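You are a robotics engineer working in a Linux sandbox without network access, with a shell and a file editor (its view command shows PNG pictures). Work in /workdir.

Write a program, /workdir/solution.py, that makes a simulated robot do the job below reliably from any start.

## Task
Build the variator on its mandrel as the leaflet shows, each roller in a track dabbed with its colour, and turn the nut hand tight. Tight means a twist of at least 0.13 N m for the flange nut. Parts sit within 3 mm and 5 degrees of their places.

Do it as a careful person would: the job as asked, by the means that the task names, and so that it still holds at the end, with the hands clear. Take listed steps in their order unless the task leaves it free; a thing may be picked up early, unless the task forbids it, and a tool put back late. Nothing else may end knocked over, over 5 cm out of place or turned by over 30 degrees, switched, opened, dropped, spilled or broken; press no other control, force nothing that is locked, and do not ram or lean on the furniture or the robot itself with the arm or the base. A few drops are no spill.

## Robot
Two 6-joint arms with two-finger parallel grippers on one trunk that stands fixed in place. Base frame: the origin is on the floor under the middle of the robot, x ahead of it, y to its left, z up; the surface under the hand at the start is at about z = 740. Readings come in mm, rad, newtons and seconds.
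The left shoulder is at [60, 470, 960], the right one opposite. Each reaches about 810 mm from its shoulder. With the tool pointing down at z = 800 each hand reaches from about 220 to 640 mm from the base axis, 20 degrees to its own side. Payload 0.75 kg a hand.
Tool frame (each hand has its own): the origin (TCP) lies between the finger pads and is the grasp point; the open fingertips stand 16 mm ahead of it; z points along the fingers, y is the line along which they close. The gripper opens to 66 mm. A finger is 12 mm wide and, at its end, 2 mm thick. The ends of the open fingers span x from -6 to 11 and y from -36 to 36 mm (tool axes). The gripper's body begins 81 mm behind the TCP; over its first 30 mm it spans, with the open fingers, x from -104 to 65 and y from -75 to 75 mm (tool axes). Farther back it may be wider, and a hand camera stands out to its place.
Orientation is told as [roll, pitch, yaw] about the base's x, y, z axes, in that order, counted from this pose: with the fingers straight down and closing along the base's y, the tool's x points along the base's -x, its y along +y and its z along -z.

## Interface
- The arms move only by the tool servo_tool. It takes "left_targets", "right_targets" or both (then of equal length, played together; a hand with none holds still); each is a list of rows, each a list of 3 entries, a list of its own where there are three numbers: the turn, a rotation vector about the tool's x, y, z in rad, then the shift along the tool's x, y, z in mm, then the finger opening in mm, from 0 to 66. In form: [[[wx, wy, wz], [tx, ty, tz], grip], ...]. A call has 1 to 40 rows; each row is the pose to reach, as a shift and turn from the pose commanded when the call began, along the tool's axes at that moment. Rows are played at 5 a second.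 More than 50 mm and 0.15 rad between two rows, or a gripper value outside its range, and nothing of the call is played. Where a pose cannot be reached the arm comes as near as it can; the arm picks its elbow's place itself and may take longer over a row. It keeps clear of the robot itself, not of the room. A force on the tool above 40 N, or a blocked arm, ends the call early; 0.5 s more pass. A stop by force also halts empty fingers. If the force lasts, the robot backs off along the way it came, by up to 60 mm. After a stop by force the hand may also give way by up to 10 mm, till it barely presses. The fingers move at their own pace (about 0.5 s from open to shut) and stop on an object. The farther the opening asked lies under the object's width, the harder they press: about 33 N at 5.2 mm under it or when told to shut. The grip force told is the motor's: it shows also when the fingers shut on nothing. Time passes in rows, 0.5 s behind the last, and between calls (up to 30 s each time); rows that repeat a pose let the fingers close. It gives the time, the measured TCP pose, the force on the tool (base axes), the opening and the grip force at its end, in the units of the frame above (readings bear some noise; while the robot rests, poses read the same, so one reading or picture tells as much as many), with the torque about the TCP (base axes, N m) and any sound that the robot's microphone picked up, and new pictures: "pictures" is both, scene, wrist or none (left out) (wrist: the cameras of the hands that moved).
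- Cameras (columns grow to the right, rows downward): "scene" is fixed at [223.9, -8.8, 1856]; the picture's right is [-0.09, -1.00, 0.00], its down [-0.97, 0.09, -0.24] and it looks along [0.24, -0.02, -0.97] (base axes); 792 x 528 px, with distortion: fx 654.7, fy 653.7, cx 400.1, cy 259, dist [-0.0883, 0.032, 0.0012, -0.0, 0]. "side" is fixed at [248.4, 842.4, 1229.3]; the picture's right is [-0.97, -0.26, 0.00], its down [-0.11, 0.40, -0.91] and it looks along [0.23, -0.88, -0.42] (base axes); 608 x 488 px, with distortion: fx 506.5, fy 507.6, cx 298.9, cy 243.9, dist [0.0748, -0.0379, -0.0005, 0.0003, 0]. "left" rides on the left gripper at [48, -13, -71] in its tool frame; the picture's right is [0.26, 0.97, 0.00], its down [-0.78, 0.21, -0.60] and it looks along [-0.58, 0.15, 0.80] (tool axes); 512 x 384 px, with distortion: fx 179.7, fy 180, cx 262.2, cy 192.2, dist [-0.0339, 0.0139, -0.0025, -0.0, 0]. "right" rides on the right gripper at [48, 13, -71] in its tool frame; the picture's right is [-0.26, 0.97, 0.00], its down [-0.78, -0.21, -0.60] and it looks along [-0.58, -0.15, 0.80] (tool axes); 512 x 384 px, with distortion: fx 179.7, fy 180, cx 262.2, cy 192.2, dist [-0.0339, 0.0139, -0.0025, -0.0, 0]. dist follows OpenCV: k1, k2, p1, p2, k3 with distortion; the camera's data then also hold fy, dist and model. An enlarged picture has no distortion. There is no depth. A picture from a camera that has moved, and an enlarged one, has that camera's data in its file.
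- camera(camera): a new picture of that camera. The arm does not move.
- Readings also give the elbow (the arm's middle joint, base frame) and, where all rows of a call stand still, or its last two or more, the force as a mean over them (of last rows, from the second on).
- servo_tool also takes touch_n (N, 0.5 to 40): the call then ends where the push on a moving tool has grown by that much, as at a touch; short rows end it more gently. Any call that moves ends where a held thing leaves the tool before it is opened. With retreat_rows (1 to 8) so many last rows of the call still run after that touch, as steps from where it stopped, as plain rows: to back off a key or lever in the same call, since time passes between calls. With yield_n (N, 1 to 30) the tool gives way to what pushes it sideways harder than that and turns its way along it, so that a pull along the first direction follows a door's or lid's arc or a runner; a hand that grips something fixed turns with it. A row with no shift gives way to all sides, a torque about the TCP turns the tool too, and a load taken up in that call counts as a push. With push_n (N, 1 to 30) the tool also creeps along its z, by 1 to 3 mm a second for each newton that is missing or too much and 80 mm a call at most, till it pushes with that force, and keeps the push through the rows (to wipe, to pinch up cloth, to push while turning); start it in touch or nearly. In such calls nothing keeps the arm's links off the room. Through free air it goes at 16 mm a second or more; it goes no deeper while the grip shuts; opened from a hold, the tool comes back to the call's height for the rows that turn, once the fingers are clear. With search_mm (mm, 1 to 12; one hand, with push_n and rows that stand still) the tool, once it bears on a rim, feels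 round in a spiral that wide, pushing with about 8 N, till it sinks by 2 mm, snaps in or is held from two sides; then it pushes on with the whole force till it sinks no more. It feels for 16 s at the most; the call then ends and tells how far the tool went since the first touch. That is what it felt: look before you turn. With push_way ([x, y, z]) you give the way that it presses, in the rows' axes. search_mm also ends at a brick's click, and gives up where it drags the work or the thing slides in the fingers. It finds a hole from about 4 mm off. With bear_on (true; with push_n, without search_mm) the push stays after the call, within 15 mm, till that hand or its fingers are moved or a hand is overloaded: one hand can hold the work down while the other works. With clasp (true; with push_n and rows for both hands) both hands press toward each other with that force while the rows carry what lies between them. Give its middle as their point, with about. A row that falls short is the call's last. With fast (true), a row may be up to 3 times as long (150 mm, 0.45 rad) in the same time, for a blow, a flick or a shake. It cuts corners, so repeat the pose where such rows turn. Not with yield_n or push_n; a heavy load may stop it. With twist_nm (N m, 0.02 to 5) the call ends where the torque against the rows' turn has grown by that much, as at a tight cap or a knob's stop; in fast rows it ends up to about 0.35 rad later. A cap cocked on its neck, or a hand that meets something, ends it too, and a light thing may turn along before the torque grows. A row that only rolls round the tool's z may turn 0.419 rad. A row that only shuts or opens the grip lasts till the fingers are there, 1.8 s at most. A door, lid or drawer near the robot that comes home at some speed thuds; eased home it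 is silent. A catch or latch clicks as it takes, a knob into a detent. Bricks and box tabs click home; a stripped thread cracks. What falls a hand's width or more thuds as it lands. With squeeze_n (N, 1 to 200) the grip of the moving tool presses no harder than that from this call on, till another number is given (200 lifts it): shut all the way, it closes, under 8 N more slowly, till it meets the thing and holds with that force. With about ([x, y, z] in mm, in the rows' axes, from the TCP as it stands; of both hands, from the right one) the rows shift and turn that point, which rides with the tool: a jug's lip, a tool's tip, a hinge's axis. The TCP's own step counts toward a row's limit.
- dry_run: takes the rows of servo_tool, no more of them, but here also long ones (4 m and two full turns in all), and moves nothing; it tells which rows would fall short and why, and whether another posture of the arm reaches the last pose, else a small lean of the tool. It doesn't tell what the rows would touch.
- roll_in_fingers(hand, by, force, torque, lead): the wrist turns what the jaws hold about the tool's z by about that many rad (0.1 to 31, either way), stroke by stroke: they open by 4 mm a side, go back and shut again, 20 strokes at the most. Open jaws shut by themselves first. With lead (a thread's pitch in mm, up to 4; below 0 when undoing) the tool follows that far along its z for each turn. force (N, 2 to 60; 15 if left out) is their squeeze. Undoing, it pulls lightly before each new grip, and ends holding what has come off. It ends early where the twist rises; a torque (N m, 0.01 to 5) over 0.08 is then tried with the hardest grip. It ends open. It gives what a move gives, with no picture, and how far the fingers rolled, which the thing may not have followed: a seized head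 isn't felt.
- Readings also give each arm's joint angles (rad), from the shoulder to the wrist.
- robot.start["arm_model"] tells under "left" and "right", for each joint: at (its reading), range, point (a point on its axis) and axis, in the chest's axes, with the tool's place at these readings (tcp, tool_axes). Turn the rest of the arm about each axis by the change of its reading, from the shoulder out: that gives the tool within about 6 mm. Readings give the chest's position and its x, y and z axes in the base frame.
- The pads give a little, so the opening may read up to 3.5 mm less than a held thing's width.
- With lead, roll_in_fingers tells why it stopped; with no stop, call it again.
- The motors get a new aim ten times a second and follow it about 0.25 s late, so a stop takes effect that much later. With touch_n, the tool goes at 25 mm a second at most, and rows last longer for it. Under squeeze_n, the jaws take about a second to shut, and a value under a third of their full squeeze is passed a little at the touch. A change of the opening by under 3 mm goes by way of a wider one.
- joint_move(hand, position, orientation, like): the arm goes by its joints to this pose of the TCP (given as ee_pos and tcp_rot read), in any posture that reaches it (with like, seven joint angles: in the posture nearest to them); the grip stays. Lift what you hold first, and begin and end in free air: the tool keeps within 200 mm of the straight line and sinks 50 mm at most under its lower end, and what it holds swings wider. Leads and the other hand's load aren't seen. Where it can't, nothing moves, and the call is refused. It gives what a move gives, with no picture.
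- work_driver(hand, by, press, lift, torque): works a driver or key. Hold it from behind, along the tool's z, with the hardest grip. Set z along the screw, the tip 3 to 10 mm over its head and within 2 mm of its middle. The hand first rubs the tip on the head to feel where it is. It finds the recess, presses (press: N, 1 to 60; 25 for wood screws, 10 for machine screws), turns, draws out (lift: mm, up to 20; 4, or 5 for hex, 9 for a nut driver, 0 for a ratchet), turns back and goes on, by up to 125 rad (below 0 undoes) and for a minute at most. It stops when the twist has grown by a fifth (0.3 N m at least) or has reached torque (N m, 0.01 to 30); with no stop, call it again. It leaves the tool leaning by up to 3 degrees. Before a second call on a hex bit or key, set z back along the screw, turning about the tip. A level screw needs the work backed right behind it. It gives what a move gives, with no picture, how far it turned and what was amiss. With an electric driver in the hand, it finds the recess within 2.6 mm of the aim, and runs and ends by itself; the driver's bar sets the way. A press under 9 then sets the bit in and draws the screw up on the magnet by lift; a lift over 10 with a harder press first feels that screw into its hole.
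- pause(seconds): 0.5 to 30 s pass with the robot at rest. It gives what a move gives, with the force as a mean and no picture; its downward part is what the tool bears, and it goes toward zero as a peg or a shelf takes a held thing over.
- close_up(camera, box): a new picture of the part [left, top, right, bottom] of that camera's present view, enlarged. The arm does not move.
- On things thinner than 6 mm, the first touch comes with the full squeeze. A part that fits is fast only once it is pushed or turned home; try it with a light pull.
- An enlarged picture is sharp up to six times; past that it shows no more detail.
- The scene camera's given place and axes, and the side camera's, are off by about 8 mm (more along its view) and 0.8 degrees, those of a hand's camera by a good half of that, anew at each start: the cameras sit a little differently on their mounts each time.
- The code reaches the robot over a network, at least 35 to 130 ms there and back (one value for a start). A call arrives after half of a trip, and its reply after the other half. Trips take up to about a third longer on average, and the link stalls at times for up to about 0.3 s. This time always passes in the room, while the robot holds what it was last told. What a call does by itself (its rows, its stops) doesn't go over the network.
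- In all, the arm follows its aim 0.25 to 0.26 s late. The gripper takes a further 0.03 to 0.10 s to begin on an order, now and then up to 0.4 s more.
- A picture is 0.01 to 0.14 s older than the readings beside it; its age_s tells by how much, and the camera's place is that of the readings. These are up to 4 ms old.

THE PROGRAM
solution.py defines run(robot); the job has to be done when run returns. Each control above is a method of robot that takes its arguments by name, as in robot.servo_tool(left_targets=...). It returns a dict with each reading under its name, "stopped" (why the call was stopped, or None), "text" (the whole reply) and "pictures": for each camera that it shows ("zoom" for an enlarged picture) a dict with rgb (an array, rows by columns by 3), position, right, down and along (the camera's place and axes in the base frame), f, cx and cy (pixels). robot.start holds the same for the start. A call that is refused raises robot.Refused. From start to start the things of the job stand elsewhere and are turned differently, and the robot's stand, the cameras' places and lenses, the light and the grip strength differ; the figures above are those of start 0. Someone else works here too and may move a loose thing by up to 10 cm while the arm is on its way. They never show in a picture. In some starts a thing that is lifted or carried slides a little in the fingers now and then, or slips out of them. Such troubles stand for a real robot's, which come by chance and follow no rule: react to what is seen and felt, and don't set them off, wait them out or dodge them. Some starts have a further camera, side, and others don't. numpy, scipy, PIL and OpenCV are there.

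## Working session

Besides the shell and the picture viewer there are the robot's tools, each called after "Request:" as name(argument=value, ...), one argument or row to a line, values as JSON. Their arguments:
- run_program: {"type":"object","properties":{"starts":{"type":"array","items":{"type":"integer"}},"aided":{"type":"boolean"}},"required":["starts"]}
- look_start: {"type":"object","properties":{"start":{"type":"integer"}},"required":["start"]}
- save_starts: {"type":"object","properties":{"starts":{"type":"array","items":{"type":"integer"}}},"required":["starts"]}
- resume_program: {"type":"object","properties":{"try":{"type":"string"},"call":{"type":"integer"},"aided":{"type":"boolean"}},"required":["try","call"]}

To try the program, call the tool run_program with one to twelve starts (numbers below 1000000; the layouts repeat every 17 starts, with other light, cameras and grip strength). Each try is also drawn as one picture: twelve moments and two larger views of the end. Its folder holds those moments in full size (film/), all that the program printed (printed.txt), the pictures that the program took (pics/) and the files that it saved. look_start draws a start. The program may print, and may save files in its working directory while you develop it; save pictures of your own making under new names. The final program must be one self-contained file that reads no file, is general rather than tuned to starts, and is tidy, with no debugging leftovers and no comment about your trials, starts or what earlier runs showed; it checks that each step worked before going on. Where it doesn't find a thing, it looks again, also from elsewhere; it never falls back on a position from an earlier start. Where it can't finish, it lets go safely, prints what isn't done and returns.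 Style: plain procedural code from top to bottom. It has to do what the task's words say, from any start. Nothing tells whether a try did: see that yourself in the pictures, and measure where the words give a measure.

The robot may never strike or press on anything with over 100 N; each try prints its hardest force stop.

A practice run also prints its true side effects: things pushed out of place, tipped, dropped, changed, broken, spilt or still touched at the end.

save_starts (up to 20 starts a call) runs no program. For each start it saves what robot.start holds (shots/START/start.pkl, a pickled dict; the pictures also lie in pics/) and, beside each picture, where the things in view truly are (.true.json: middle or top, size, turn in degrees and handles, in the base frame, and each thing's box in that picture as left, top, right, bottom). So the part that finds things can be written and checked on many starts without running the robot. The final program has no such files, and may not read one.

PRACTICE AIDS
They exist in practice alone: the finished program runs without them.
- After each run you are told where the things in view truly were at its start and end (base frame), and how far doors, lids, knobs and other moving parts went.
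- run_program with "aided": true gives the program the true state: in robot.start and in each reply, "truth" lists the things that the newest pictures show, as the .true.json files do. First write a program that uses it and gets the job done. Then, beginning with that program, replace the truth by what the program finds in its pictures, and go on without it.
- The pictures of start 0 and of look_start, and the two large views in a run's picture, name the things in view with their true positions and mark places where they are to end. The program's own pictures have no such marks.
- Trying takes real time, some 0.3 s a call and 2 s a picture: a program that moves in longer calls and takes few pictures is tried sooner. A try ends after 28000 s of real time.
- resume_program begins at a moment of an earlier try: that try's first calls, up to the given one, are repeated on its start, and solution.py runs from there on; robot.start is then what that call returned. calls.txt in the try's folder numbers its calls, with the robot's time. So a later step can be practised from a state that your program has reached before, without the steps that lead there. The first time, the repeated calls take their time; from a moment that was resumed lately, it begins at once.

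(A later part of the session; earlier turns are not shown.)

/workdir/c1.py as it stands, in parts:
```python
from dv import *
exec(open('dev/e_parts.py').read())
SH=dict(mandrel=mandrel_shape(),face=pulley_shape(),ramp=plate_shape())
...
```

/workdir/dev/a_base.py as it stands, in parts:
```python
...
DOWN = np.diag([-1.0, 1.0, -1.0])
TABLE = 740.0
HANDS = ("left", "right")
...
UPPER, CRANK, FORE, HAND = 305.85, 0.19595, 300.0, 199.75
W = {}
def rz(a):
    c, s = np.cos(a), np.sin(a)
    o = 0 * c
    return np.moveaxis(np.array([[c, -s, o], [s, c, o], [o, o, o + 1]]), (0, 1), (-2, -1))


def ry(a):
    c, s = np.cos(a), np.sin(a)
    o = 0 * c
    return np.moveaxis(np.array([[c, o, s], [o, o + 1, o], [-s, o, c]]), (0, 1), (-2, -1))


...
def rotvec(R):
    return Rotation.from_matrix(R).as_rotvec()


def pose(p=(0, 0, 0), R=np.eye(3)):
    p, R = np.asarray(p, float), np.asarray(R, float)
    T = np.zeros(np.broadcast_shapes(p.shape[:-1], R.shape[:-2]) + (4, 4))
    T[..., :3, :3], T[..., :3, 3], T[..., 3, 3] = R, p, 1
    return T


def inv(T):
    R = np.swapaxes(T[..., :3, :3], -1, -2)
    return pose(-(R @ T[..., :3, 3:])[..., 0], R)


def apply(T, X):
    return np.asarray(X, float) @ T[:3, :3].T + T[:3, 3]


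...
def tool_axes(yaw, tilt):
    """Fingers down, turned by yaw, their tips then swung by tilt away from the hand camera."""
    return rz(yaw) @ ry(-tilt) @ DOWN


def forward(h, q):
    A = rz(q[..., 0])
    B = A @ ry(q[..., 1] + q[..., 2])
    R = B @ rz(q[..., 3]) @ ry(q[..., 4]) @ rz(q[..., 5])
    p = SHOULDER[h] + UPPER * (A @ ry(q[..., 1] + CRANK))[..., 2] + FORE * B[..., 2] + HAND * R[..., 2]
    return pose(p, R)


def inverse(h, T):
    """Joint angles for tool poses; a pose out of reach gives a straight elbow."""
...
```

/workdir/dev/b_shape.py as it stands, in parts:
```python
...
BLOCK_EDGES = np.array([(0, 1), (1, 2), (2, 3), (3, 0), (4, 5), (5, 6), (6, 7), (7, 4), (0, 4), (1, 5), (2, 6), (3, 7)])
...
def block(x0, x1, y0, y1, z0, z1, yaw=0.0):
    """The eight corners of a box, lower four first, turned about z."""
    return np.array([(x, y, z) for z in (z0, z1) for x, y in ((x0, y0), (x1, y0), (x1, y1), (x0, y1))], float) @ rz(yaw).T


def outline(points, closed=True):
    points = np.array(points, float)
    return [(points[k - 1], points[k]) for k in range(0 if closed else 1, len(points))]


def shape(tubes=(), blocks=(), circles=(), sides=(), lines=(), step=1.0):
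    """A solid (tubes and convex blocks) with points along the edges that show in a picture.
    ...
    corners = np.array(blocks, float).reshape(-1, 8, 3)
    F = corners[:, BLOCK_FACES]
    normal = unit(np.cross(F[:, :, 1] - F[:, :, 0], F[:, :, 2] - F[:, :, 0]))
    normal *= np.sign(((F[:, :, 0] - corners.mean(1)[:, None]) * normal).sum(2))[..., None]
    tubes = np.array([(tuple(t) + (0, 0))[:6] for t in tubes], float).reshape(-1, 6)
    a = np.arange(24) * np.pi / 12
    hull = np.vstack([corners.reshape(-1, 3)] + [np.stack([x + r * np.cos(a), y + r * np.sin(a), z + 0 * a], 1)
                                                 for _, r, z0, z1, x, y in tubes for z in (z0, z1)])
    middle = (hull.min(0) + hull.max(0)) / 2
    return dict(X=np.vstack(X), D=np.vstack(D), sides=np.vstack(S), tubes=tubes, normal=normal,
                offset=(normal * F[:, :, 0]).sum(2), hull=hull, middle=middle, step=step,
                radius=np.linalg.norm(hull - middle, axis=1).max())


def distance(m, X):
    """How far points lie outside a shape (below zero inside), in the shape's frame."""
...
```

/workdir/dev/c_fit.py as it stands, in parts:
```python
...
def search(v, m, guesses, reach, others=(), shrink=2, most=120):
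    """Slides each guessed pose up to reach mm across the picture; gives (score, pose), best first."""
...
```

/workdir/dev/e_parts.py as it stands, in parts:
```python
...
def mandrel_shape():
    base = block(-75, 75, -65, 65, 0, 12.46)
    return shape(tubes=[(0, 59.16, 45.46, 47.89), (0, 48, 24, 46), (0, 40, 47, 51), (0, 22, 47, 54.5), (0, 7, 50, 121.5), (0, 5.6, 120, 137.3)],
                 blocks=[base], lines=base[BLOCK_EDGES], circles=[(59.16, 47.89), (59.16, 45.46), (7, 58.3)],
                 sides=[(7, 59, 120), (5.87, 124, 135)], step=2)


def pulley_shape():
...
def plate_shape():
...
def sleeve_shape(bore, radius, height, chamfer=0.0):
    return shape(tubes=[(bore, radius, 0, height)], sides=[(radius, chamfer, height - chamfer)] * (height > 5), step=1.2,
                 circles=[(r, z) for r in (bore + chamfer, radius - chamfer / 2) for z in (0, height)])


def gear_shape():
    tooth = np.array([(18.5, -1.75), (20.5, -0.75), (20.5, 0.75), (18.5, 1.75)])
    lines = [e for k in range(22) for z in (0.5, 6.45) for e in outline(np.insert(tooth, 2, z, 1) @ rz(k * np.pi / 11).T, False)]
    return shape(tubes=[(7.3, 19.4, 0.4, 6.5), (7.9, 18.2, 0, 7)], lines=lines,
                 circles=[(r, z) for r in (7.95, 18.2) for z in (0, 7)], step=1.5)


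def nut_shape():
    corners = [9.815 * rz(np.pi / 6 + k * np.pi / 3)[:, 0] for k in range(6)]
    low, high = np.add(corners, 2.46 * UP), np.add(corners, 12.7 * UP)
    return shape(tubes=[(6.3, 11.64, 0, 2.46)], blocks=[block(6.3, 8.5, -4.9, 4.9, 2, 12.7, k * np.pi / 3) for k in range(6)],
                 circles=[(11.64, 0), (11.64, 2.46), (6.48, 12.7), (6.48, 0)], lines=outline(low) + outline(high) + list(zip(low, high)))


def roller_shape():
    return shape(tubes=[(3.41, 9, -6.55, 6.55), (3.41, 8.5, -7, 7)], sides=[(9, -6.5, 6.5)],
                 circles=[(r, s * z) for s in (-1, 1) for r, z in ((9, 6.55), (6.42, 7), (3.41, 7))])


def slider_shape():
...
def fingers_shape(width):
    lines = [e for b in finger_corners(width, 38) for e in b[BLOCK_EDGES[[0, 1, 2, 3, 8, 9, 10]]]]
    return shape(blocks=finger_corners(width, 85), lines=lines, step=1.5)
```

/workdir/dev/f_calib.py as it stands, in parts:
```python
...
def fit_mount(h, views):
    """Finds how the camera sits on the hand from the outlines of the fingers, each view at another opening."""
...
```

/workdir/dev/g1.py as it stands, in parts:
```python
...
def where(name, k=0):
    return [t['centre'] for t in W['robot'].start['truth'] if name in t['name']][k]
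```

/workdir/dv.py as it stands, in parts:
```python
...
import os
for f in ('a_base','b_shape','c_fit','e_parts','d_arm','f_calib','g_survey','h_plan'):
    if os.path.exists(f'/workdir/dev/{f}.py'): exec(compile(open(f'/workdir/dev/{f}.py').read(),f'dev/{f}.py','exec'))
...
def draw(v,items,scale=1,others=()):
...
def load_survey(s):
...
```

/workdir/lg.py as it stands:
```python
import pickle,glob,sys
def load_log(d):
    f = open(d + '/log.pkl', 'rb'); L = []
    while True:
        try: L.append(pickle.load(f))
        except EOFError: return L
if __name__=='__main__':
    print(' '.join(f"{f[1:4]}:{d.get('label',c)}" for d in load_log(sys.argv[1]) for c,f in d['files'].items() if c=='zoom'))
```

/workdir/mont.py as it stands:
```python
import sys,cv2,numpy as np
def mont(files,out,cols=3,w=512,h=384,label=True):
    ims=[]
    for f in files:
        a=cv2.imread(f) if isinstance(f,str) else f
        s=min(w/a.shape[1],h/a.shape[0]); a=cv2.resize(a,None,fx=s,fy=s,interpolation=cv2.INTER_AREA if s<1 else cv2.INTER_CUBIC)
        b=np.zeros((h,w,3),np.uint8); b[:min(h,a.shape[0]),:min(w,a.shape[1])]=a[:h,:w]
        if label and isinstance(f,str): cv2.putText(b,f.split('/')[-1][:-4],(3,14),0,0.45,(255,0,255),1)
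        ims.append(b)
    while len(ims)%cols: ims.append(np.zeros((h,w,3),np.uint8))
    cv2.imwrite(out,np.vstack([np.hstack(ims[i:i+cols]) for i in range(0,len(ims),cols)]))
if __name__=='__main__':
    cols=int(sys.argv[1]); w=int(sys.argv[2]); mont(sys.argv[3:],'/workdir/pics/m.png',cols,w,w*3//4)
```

View /workdir/pics/m.png

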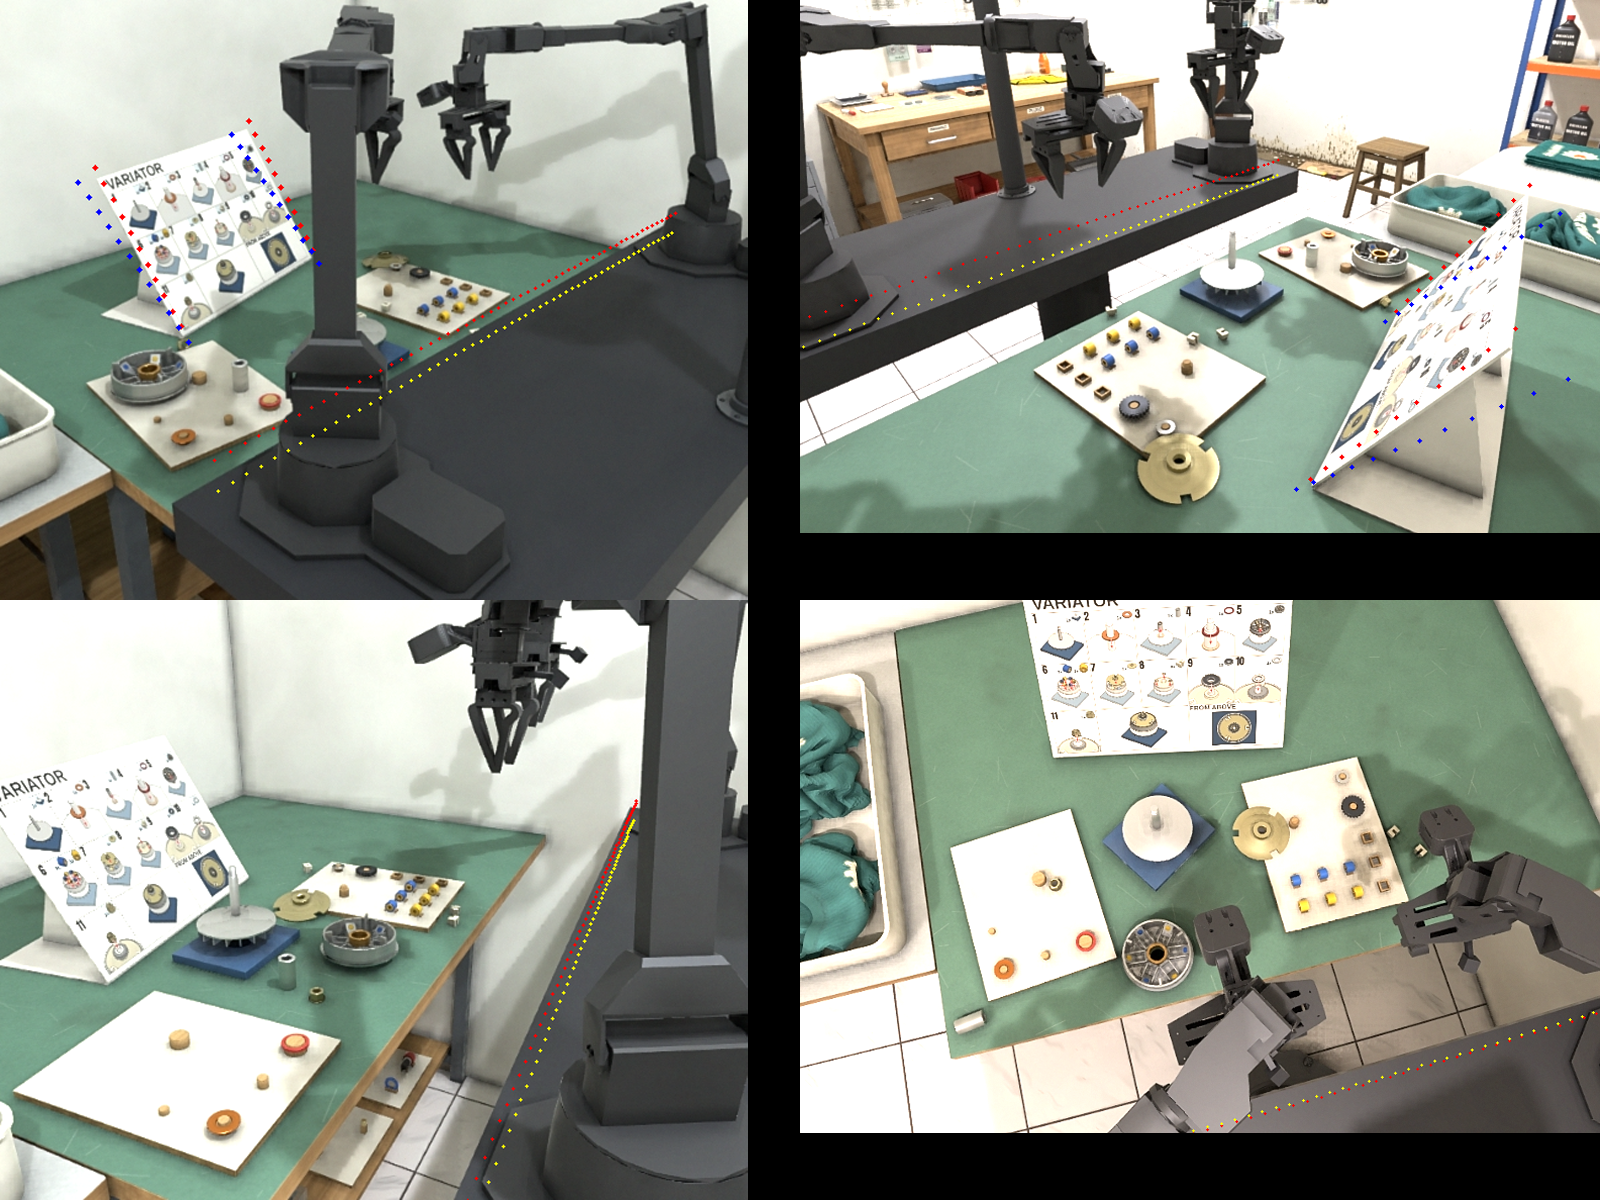

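```bash
cd /workdir; mkdir -p old; mv dev/e[0-9].py dev/g1.py dev/lib0.py an?.py c?.py f?.py m?.py t?.py o?.txt old/ 2>/dev/null; cp dev/d_arm.py old/d_arm_old.py
python3 - <<'E'
import re
s=open('dev/b_shape.py').read()
s=s.replace('''    middle = (hull.min(0) + hull.max(0)) / 2
    return dict(X=np.vstack(X), D=np.vstack(D), sides=np.vstack(S), tubes=tubes, normal=normal,
                offset=(normal * F[:, :, 0]).sum(2), hull=hull, middle=middle, step=step,
                radius=np.linalg.norm(hull - middle, axis=1).max())''','''    middle = (hull.min(0) + hull.max(0)) / 2
    return dict(X=np.vstack(X), D=np.vstack(D), sides=np.vstack(S), tubes=tubes, normal=normal,
                offset=(normal * F[:, :, 0]).sum(2), hull=hull, middle=middle, half=hull.max(0) - middle,
                radius=np.linalg.norm(hull - middle, axis=1).max())''')
open('dev/b_shape.py','w').write(s)
s=open('dev/e_parts.py').read()
s=s.replace("circles=[(59.16, 47.89), (59.16, 45.46), (7, 58.3)],","circles=[(59.16, 47.89), (59.16, 45.46), (7, 58.3), (4.9, 137.5)],")
s=s.replace("(0, 40, 47, 51), (0, 22, 47, 54.5), (0, 7, 50, 121.5), (0, 5.6, 120, 137.3)],\n                 blocks","(0, 40, 47, 51), (0, 22, 47, 54.5), (0, 7, 50, 121.5), (0, 5.6, 120, 136.5)],\n                 blocks")
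s+='''

def board_shape(pegs, blocks=()):
    top = block(-140, 140, -110, 110, 0, 9)
    return shape(tubes=[(0, r, 9, z, x, y) for x, y, r, z in pegs], blocks=[top, *blocks], lines=top[BLOCK_EDGES[4:8]], step=4)


def leaflet_shape():
    solid = block(-4, 190, -215, 215, 0, 290)
    solid[[4, 7], 0] = 150
    return shape(blocks=[solid], step=3, lines=outline([(14, -210, 22), (0, -210, 2), (0, 210, 2), (14, 210, 22)], False))


def robot_shape():
    return shape(blocks=[block(-150, 195, -650, 650, 780, 845)], tubes=[(0, 90, 840, 1010, 60, y) for y in (-470, 470)])
'''
open('dev/e_parts.py','w').write(s)
E
cat > dev/e_world.py <<'E'


# ---------------------------------------------------------------- how each kind of part lies, is held and is seated

def grips(width, point, inset, tilts, axes=np.eye(3), corner=True, cost=0.0):
    """Grips that close along the y of the axes, on a point that lies inset mm from the edges of the fingertips."""
    out = []
    for tilt in np.radians(tilts):
        pad = np.array([3.74 + corner * (5 - inset) * np.clip(tilt / 0.26, -1, 1), 0, 15.19 - inset])
        R = axes @ tool_axes(0, tilt)
        out.append(dict(G=pose(point - R @ pad, R), width=width, pad=pad, cost=cost))
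    return out


def kind(name, m, seat, holds, rests, spins=24, flips=False, tips=(), leans=0):
    """rests: turns on which it can lie, each with the yaw in degrees after which it looks the same."""
    same = pose(R=rz(np.arange(spins) * 2 * np.pi / spins))
    if flips:
        same = np.concatenate([same, same @ pose(2 * m["middle"], np.diag([1, -1, -1]))])
    holds = [dict(g, G=S @ g["G"]) for g in holds for S in (pose(R=rz(np.arange(24) * np.pi / 12)) if leans else same)]
    return dict(name=name, shape=m, seat=seat, grips=holds, rests=rests, same=same, tips=np.radians((0,) + tips), leans=np.radians(leans))


TILTS = (-30, -15, 0, 15, 23, 30, 37, 44)
ROUND = range(-180, 180, 15)
FLAT, QUARTER = [(np.eye(3), 1)], np.pi / 2
ON_END = rz(QUARTER) @ ry(QUARTER) @ rz(QUARTER)


def thin_grips(radius, height):
    return grips(2 * radius, [0, 0, height / 2], 3, TILTS) + grips(2 * radius, [0, 0, height - 0.4], 1.1, TILTS, cost=3)


SHIM = kind("copper shim", sleeve_shape(7.95, 16.5, 2), 58.3, thin_grips(16.5, 2), FLAT)
BOSS = kind("boss", sleeve_shape(7.22, 12, 46, 0.8), 60.3, grips(24, [0, 0, 32], 4.5, TILTS + (-45, 52, 60, 90, -90)),
            FLAT + [(ry(QUARTER), 180)], flips=True, tips=(-8, 8))
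RING = kind("red ring", sleeve_shape(12.63, 16.5, 3.5), 60.3, thin_grips(16.5, 3.5), FLAT)
PULLEY = kind("sliding pulley face", pulley_shape(), 63.8, grips(32.9, [0, 0, 28.8], 3.5, TILTS), [(np.eye(3), 120)], spins=3, leans=15)
ROLLER = kind("roller", roller_shape(), 86.8,
              grips(14, np.zeros(3), 1.0, [0], ON_END.T, False) + grips(18, np.zeros(3), 3, (-45, 45), cost=3),
              [(ON_END, 180)] + FLAT, flips=True)
PLATE = kind("ramp plate", plate_shape(), 96.3, grips(29.84, [0, 0, 15.2], 3, TILTS), [(np.eye(3), 120)], spins=3, leans=8)
SLIDER = kind("nylon slider", slider_shape(), 91.35,
              [g for axes, width, cost in ((np.eye(3), 18, 0), (rz(np.pi), 18, 0), (rz(QUARTER), 12.9, 1), (rz(-QUARTER), 12.9, 1))
               for g in grips(width, [0, 0, 11.4], 3, ROUND, axes, False, cost)],
              [(R, 360) for R in (np.eye(3), ry(np.pi), ry(QUARTER), ry(-QUARTER), ON_END, ON_END @ rz(np.pi))], spins=1, tips=(-12, 12))
GEAR = kind("starter gear", gear_shape(), 114.3, grips(40.7, [0, 0, 4.8], 3, TILTS), FLAT)
WASHER = kind("washer", sleeve_shape(6.75, 12, 2.43), 121.3, thin_grips(12, 2.43), FLAT)
NUT = kind("flange nut", nut_shape(), 123.75,
           grips(17, [0, 0, 8.3], 3.5, TILTS + (-45, 52, 60, 75, 90, 105, 120, 135, 180), rz(QUARTER)),
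           [(np.eye(3), 60), (ry(np.radians(107)), 360), (ry(np.pi), 60)], spins=6, tips=(-35, -20, 20, 35))

# Where the boards keep their parts, in the boards' frames.
STANDS = dict(left=[(SHIM, None, pose([-100, 70, 17])), (RING, None, pose([-100, -70, 17]))],
              right=[(GEAR, None, pose([46, -68, 15])), (WASHER, None, pose([106, -68, 16]))]
              + [(ROLLER, c, pose([x, y, 18], ON_END)) for c, x in (("yellow", -105), ("blue", -60)) for y in (68, 20, -28)])
BOARD_SHAPES = dict(
    left=board_shape([(-100, 70, 11, 17), (-100, -70, 14, 17), (-100, 0, 5.7, 21), (-30, 75.5, 5, 15), (30, -25, 11, 23)]),
    right=board_shape([(46, -68, 12, 15), (106, -68, 9, 16), (42, 42, 6, 29)], [block(x - 11, x + 11, -87, -65, 9, 14) for x in (-105, -60, -15)]))

# A thing whose place is not known has no pose T.
MANDREL = dict(shape=mandrel_shape(), T=None)
LEAFLET = dict(shape=leaflet_shape(), T=None)
BOARDS = {h: dict(shape=BOARD_SHAPES[h], T=None) for h in HANDS}
PARTS = [dict(kind=k, shape=k["shape"], T=None, colour=None, seated=False, views=[])
         for k in [SHIM, BOSS, RING, PULLEY] + [ROLLER] * 6 + [PLATE] + [SLIDER] * 3 + [GEAR, WASHER, NUT]]
THINGS = [dict(shape=robot_shape(), T=np.eye(4)), MANDREL, LEAFLET, *BOARDS.values(), *PARTS]


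def parts_of(k):
    return [p for p in PARTS if p["kind"] is k]


def middle_of(thing):
    return apply(thing["T"], thing["shape"]["middle"])


def others(*but):
    """The shapes and poses of all known things but these."""
    return [(t["shape"], t["T"]) for t in THINGS if t["T"] is not None and not any(t is b for b in but)]


def gaps(X, solids, most=25.0):
    """How far each point lies from the table and the solids, up to most."""
    d = np.minimum(X[:, 2] - TABLE, most)
    for m, T in solids:
        Y = (X - T[:3, 3]) @ T[:3, :3]
        near = np.flatnonzero((np.abs(Y - m["middle"]) < m["half"] + most).all(1))
        if len(near):
            d[near] = np.minimum(d[near], distance(m, Y[near]))
    return d


def ground(X):
    """The height of the table or board under each point."""
    z = np.full(len(X), TABLE)
    for board in BOARDS.values():
        if board["T"] is not None:
            z[(np.abs(apply(inv(board["T"]), X)[:, :2]) < [140, 110]).all(1)] = TABLE + 9
    return z


def resting(m, R, X):
    """The pose of a shape, turned by R, that lies on the ground with its middle over X."""
    points = (m["hull"] - m["middle"]) @ R.T + [X[0], X[1], 0]
    return pose([X[0], X[1], (ground(points) - points[:, 2]).max()] - R @ m["middle"], R)
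E
cat > dev/d_arm.py <<'E'


# ---------------------------------------------------------------- moving the arms

# q: the joints as read; lead: how far their aims lie ahead of them; way: how each last turned.
ARM = {h: dict(way=np.zeros(6), lead=np.zeros(6), grip=66.0, held=None) for h in HANDS}
JOINT_STEP = np.array([0.1, 0.09, 0.11, 0.14, 0.14, 0.2])
STILL = np.array([1e-4, 1e-4, 2e-4, 4e-4, 4e-4, 2e-3])


class Setback(Exception):
    """A step did not go as planned."""


def take_in(reply):
    for h in HANDS:
        if h + "_ee_pos" in reply:
            R = Rotation.from_euler("xyz", reply[h + "_tcp_rot"]).as_matrix() @ DOWN
            ARM[h].update(q=inverse(h, pose(reply[h + "_ee_pos"], R)), width=reply[h + "_width"])
    return reply


def lag(q, way):
    """How far the joints' aims have to lead them, against weight and friction, when they turn the given ways."""
    load = (0.9 * UPPER * np.sin(q[1] + CRANK) + 0.5 * FORE * np.sin(q[1] + q[2])) / 400 - 0.9
    return (np.array([0, -22 - 18 * load, -11.5 - 12 * load, 0, 0, 0]) + way * np.array([4, 13.8 + 9 * load, 7, 2.7, 1.8, 4.3])) / 1000


def steps_between(h, q0, q1, stride, pace=1.0):
    T0, T1 = forward(h, np.array([q0, q1]))
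    swing = np.arccos(np.clip((np.trace(T0[:3, :3].T @ T1[:3, :3]) - 1) / 2, -1, 1))
    return int(np.ceil(max(1e-6, np.linalg.norm(T1[:3, 3] - T0[:3, 3]) / stride, swing / 0.14 / pace, (np.abs(q1 - q0) / JOINT_STEP).max() / pace)))


def play(h, aims, **options):
    """Sends joint aims as rows of the servo; steps that are too long are split."""
    arm = ARM[h]
    origin = last = arm["q"] + arm["lead"]
    rows, todo = [], list(aims)
    while todo:
        if steps_between(h, last, todo[0], 48) > 1:
            todo.insert(0, (last + todo[0]) / 2)
        else:
            last = todo.pop(0)
            rows.append(last)
    for k in range(0, len(rows), 40):
        steps = inv(forward(h, origin)) @ forward(h, np.array(rows[k:k + 40]))
        targets = [[rotvec(D[:3, :3]).tolist(), D[:3, 3].tolist(), float(arm["grip"])] for D in steps]
        reply = take_in(W["robot"].servo_tool(**{h + "_targets": targets}, **options))
        origin = rows[k:k + 40][-1]
        if reply["stopped"]:
            arm["way"], arm["lead"] = np.zeros(6), np.zeros(6)
            return reply
    arm["lead"] = np.clip(origin - arm["q"], lag(arm["q"], -1), lag(arm["q"], 1))
    return reply


def follow(h, path, stride=35, pace=0.9, **options):
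    """Leads the joints through a path of readings."""
    arm = ARM[h]
    aims, last, lead, moving = [], arm["q"], arm["lead"], False
    for q in path:
        moving = np.abs(q - last) > STILL
        arm["way"] = np.where(moving, np.sign(q - last), arm["way"])
        n = steps_between(h, last, q, stride, pace)
        for k in range(1, n + 1):
            at = last + (q - last) * moving * k / n
            lead = np.where(moving, lag(at, arm["way"]), lead)
            aims.append(at + lead)
        last = at
    before = arm["q"]
    reply = play(h, aims + aims[-1:], **options)
    if not reply["stopped"]:
        driven = moving & ((len(path) > 1) | ((arm["q"] - before) * arm["way"] > 4 * STILL))
        arm["lead"] = np.where(driven, lag(arm["q"], arm["way"]), arm["lead"])
    return reply


def stay(h, rows, **options):
    return play(h, [ARM[h]["q"] + ARM[h]["lead"]] * rows, **options)


def set_fingers(h, opening):
    ARM[h]["grip"] = float(np.clip(opening, 0, 66))
    return stay(h, 3)
E
python3 - <<'E'
import numpy as np
exec(open('/workdir/dev/a_base.py').read())
Q=np.pi/2
R=rz(Q)@ry(Q)@rz(Q); print(R.round(2))
E
```

```text
[[-1. -0.  0.]
 [ 0. -0.  1.]
 [-0.  1.  0.]]
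```

```bash
cd /workdir; sed -i 's/ON_END\.T/ALONG_Y/; s/ON_END/ALONG_Y/g' dev/e_world.py
python3 - <<'E'
s=open('/workdir/dv.py').read()
s=s.replace("('a_base','b_shape','c_fit','e_parts','d_arm','f_calib','g_survey','h_plan')","('a_base','b_shape','c_fit','e_parts','e_world','d_arm','f_calib','g_move','g_survey','h_plan','i_do')")
open('/workdir/dv.py','w').write(s)
E
cat > s9.py <<'E'
from dv import *
ims=[]
for s in range(17,34):
    V,truth=load_survey(s)
    for h in HANDS:
        vs=[v for v in V['fingers'] if v['hand']==h]
        for v in vs: v.update(T=CAL[h]['mount'],fingers=[])
        sh=[search(v,fingers_shape(v['width']),[np.eye(4)],12,shrink=2)[0] for v in vs]
        sc=fit_mount(h,vs); print(s,h,round(sc,2),[(round(float(a),2),T[:3,3].round(1).tolist()) for a,T in sh],CAL[h]['error'][12:]*[1,1,1,1e3,1e3,1e3])
        if sc<0.6: ims+=[draw(v,[(fingers_shape(v['width']),T)]) for v,(a,T) in zip(vs,sh)]
mont(ims,'pics/m.png',3)
E
python3 s9.py
```

```text
17 left 0.85 [(0.23, [0.9, 2.5, 0.2]), (0.18, [0.6, 3.2, -0.2]), (0.18, [0.7, 1.2, 0.5])] [-3.4   1.99 -7.23 -0.47 -3.54  1.76]
17 right 0.77 [(0.17, [0.8, -2.2, 0.2]), (0.15, [2.8, -1.0, 2.9]), (0.14, [2.9, -3.0, 2.4])] [ 2.5   7.15 -7.72  0.47  6.62 -8.16]
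18 left 0.81 [(0.2, [-1.7, 1.1, -2.5]), (0.16, [-1.6, 2.4, -2.7]), (0.15, [-1.3, 3.4, -2.7])] [-0.85 -6.15 10.41 -2.06  2.9   0.16]
18 right 0.77 [(0.22, [0.9, -1.8, 0.5]), (0.17, [0.7, -1.2, 0.5]), (0.17, [1.0, -2.8, 0.2])] [ 2.62  1.9  -6.42 -7.65 -0.14 -0.67]
19 left 0.76 [(0.31, [-0.4, -0.9, -0.3]), (0.29, [-0.4, -0.6, -0.2]), (0.31, [-0.4, -0.6, -0.2])] [ 0.98 -0.    0.01  4.29  1.76  3.98]
19 right 0.66 [(0.26, [0.0, 1.7, 0.5]), (0.2, [0.1, 2.4, 0.7]), (0.19, [0.1, 2.4, 0.7])] [-2.49 -0.1   2.78 -3.5   2.57  0.37]
20 left 0.81 [(0.27, [-1.2, 1.0, -1.7]), (0.17, [-0.9, 1.9, -1.7]), (0.16, [-0.8, 2.2, -1.7])] [-0.34 -3.56  5.39  3.05 -6.49 -1.87]
20 right 0.78 [(0.23, [-1.5, -0.4, -2.0]), (0.24, [-1.3, -0.4, -1.7]), (0.27, [-1.3, -0.4, -1.7])] [-0.23 -2.96  0.2  -0.42  0.52 -3.57]
21 left 0.82 [(0.27, [1.9, 0.5, 2.0]), (0.17, [2.1, 0.5, 2.2]), (0.17, [2.0, 0.2, 2.2])] [-1.09  1.81  3.19 -4.29 -2.29 -4.63]
21 right 0.81 [(0.24, [-0.7, -1.9, -1.5]), (0.17, [-0.9, -1.3, -1.5]), (0.13, [-0.9, -0.6, -1.2])] [ 1.8  -0.61 -7.93 -2.24  5.3   4.16]
22 left 0.78 [(0.16, [4.2, 1.6, 4.1]), (0.14, [4.7, 1.5, 4.6]), (0.12, [5.0, 1.1, 5.1])] [-3.72  4.81  4.11 -6.56  5.95 -1.59]
22 right 0.74 [(0.23, [0.6, 0.2, 0.7]), (0.21, [0.4, 0.8, 0.7]), (0.17, [0.8, -1.5, 0.5])] [ 0.54  2.99 -7.79 -2.67 -6.21 -3.17]
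23 left 0.8 [(0.24, [-1.8, -0.9, -2.0]), (0.15, [-1.4, -1.6, -1.3]), (0.16, [-1.3, -2.0, -1.0])] [ 1.86 -0.93 -6.39  1.07 -4.6   4.96]
23 right 0.76 [(0.17, [-0.1, 5.4, 1.0]), (0.15, [0.0, 5.8, 1.3]), (0.16, [0.2, 6.2, 1.5])] [-6.19  1.69  2.84  0.1  -6.04 -4.58]
24 left 0.83 [(0.14, [3.4, -4.4, 4.8]), (0.11, [3.8, -4.5, 5.3]), (0.12, [3.0, -2.9, 4.1])] [ 4.37  6.99  4.09 -0.73 -1.01 -3.19]
24 right 0.76 [(0.15, [1.3, 3.8, 2.4]), (0.2, [1.1, 3.4, 2.1]), (0.22, [1.1, 3.4, 2.1])] [-4.39  4.09 -2.1  -4.3   3.89 -0.8 ]
25 left 0.84 [(0.2, [-3.6, -2.0, -4.0]), (0.12, [-3.5, -1.0, -4.3]), (0.14, [-2.6, 0.4, -3.5])] [  3.5   -3.43 -10.73  -2.42   2.17  -4.21]
25 right 0.77 [(0.29, [-0.1, -1.1, -0.5]), (0.25, [-0.1, -1.1, -0.5]), (0.28, [-0.1, -1.1, -0.5])] [ 1.21 -0.23 -0.73  2.39 -0.6  -1.53]
26 left 0.78 [(0.14, [2.8, -1.8, 3.6]), (0.12, [2.9, -0.8, 3.4]), (0.12, [2.5, 0.4, 2.7])] [ 1.01  2.88  8.66 -4.01  5.32  7.68]
26 right 0.81 [(0.22, [2.7, -0.3, 2.9]), (0.18, [2.8, 0.1, 3.2]), (0.18, [3.0, 0.1, 3.4])] [ 0.87  4.01  2.31 -1.7   1.1   3.8 ]
27 left 0.79 [(0.21, [2.3, -3.4, 3.3]), (0.19, [2.4, -3.7, 3.6]), (0.14, [2.0, -2.6, 2.9])] [ 3.4   4.89  2.34 -2.77  2.42 -0.55]
27 right 0.74 [(0.28, [-1.2, -1.0, -1.7]), (0.23, [-1.0, -0.9, -1.5]), (0.29, [-1.0, -0.9, -1.5])] [ 0.57 -2.22  1.23  6.65  2.91  3.68]
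28 left 0.76 [(0.24, [1.0, 3.4, -0.0]), (0.2, [0.8, 3.5, -0.3]), (0.22, [0.8, 3.5, -0.3])] [-3.55 -0.44  0.9   0.   -8.42  5.75]
28 right 0.74 [(0.31, [0.1, -1.3, -0.2]), (0.23, [0.1, -1.3, -0.2]), (0.24, [0.1, -1.3, -0.2])] [ 2.08  0.11 -1.23 -0.6  -2.97  8.25]
29 left 0.8 [(0.28, [1.6, 0.3, 1.7]), (0.27, [1.4, 0.3, 1.5]), (0.26, [1.4, 0.3, 1.5])] [-0.39  2.59 -1.15 -3.36 -4.84 -5.  ]
29 right 0.75 [(0.17, [4.3, -0.2, 4.6]), (0.2, [3.9, -0.3, 4.1]), (0.15, [4.3, -0.2, 4.6])] [ 1.36  5.57  2.14 -2.93  3.07 -0.63]
30 left 0.82 [(0.19, [2.4, -0.7, 2.9]), (0.15, [3.1, -0.9, 3.6]), (0.13, [2.7, -1.5, 3.4])] [-0.17  3.73  3.9   0.65  2.12  8.29]
30 right 0.81 [(0.23, [0.3, -1.3, 0.0]), (0.12, [0.2, 0.1, 0.2]), (0.16, [0.0, 1.7, 0.5])] [ 1.84 -2.83 10.23 -4.47 -5.34  0.95]
31 left 0.81 [(0.26, [-2.3, -3.0, -2.1]), (0.14, [-2.5, -3.0, -2.3]), (0.15, [-2.1, -1.4, -2.2])] [ 4.64 -0.74 -6.95  7.78 -0.34  2.27]
31 right 0.78 [(0.24, [3.5, -0.8, 3.6]), (0.19, [3.3, -0.8, 3.4]), (0.18, [3.3, -0.8, 3.4])] [ 1.57  5.63 -0.72 -4.96  5.19  0.27]
32 left 0.77 [(0.29, [-1.2, -1.4, -1.0]), (0.18, [-1.3, -2.0, -1.0]), (0.16, [-0.9, 0.6, -1.2])] [ 1.44  1.09 -8.71  2.84  6.18  8.88]
32 right 0.25 [(0.15, [-1.3, -4.0, -3.0]), (0.11, [-1.3, -2.7, -2.5]), (0.11, [-1.5, -2.1, -2.5])] [0. 0. 0. 0. 0. 0.]
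33 left 0.76 [(0.31, [0.2, 0.6, 0.0]), (0.17, [0.4, -0.1, 0.5]), (0.14, [0.3, 2.0, -0.2])] [-0.78 -1.81  6.28 -5.17  0.72 -0.24]
33 right 0.81 [(0.25, [-0.7, -1.2, -1.2]), (0.18, [-0.7, -0.5, -1.0]), (0.18, [-0.5, 0.2, -0.5])] [ 1.37  0.28 -6.27  6.87 -0.99 -5.23]
```

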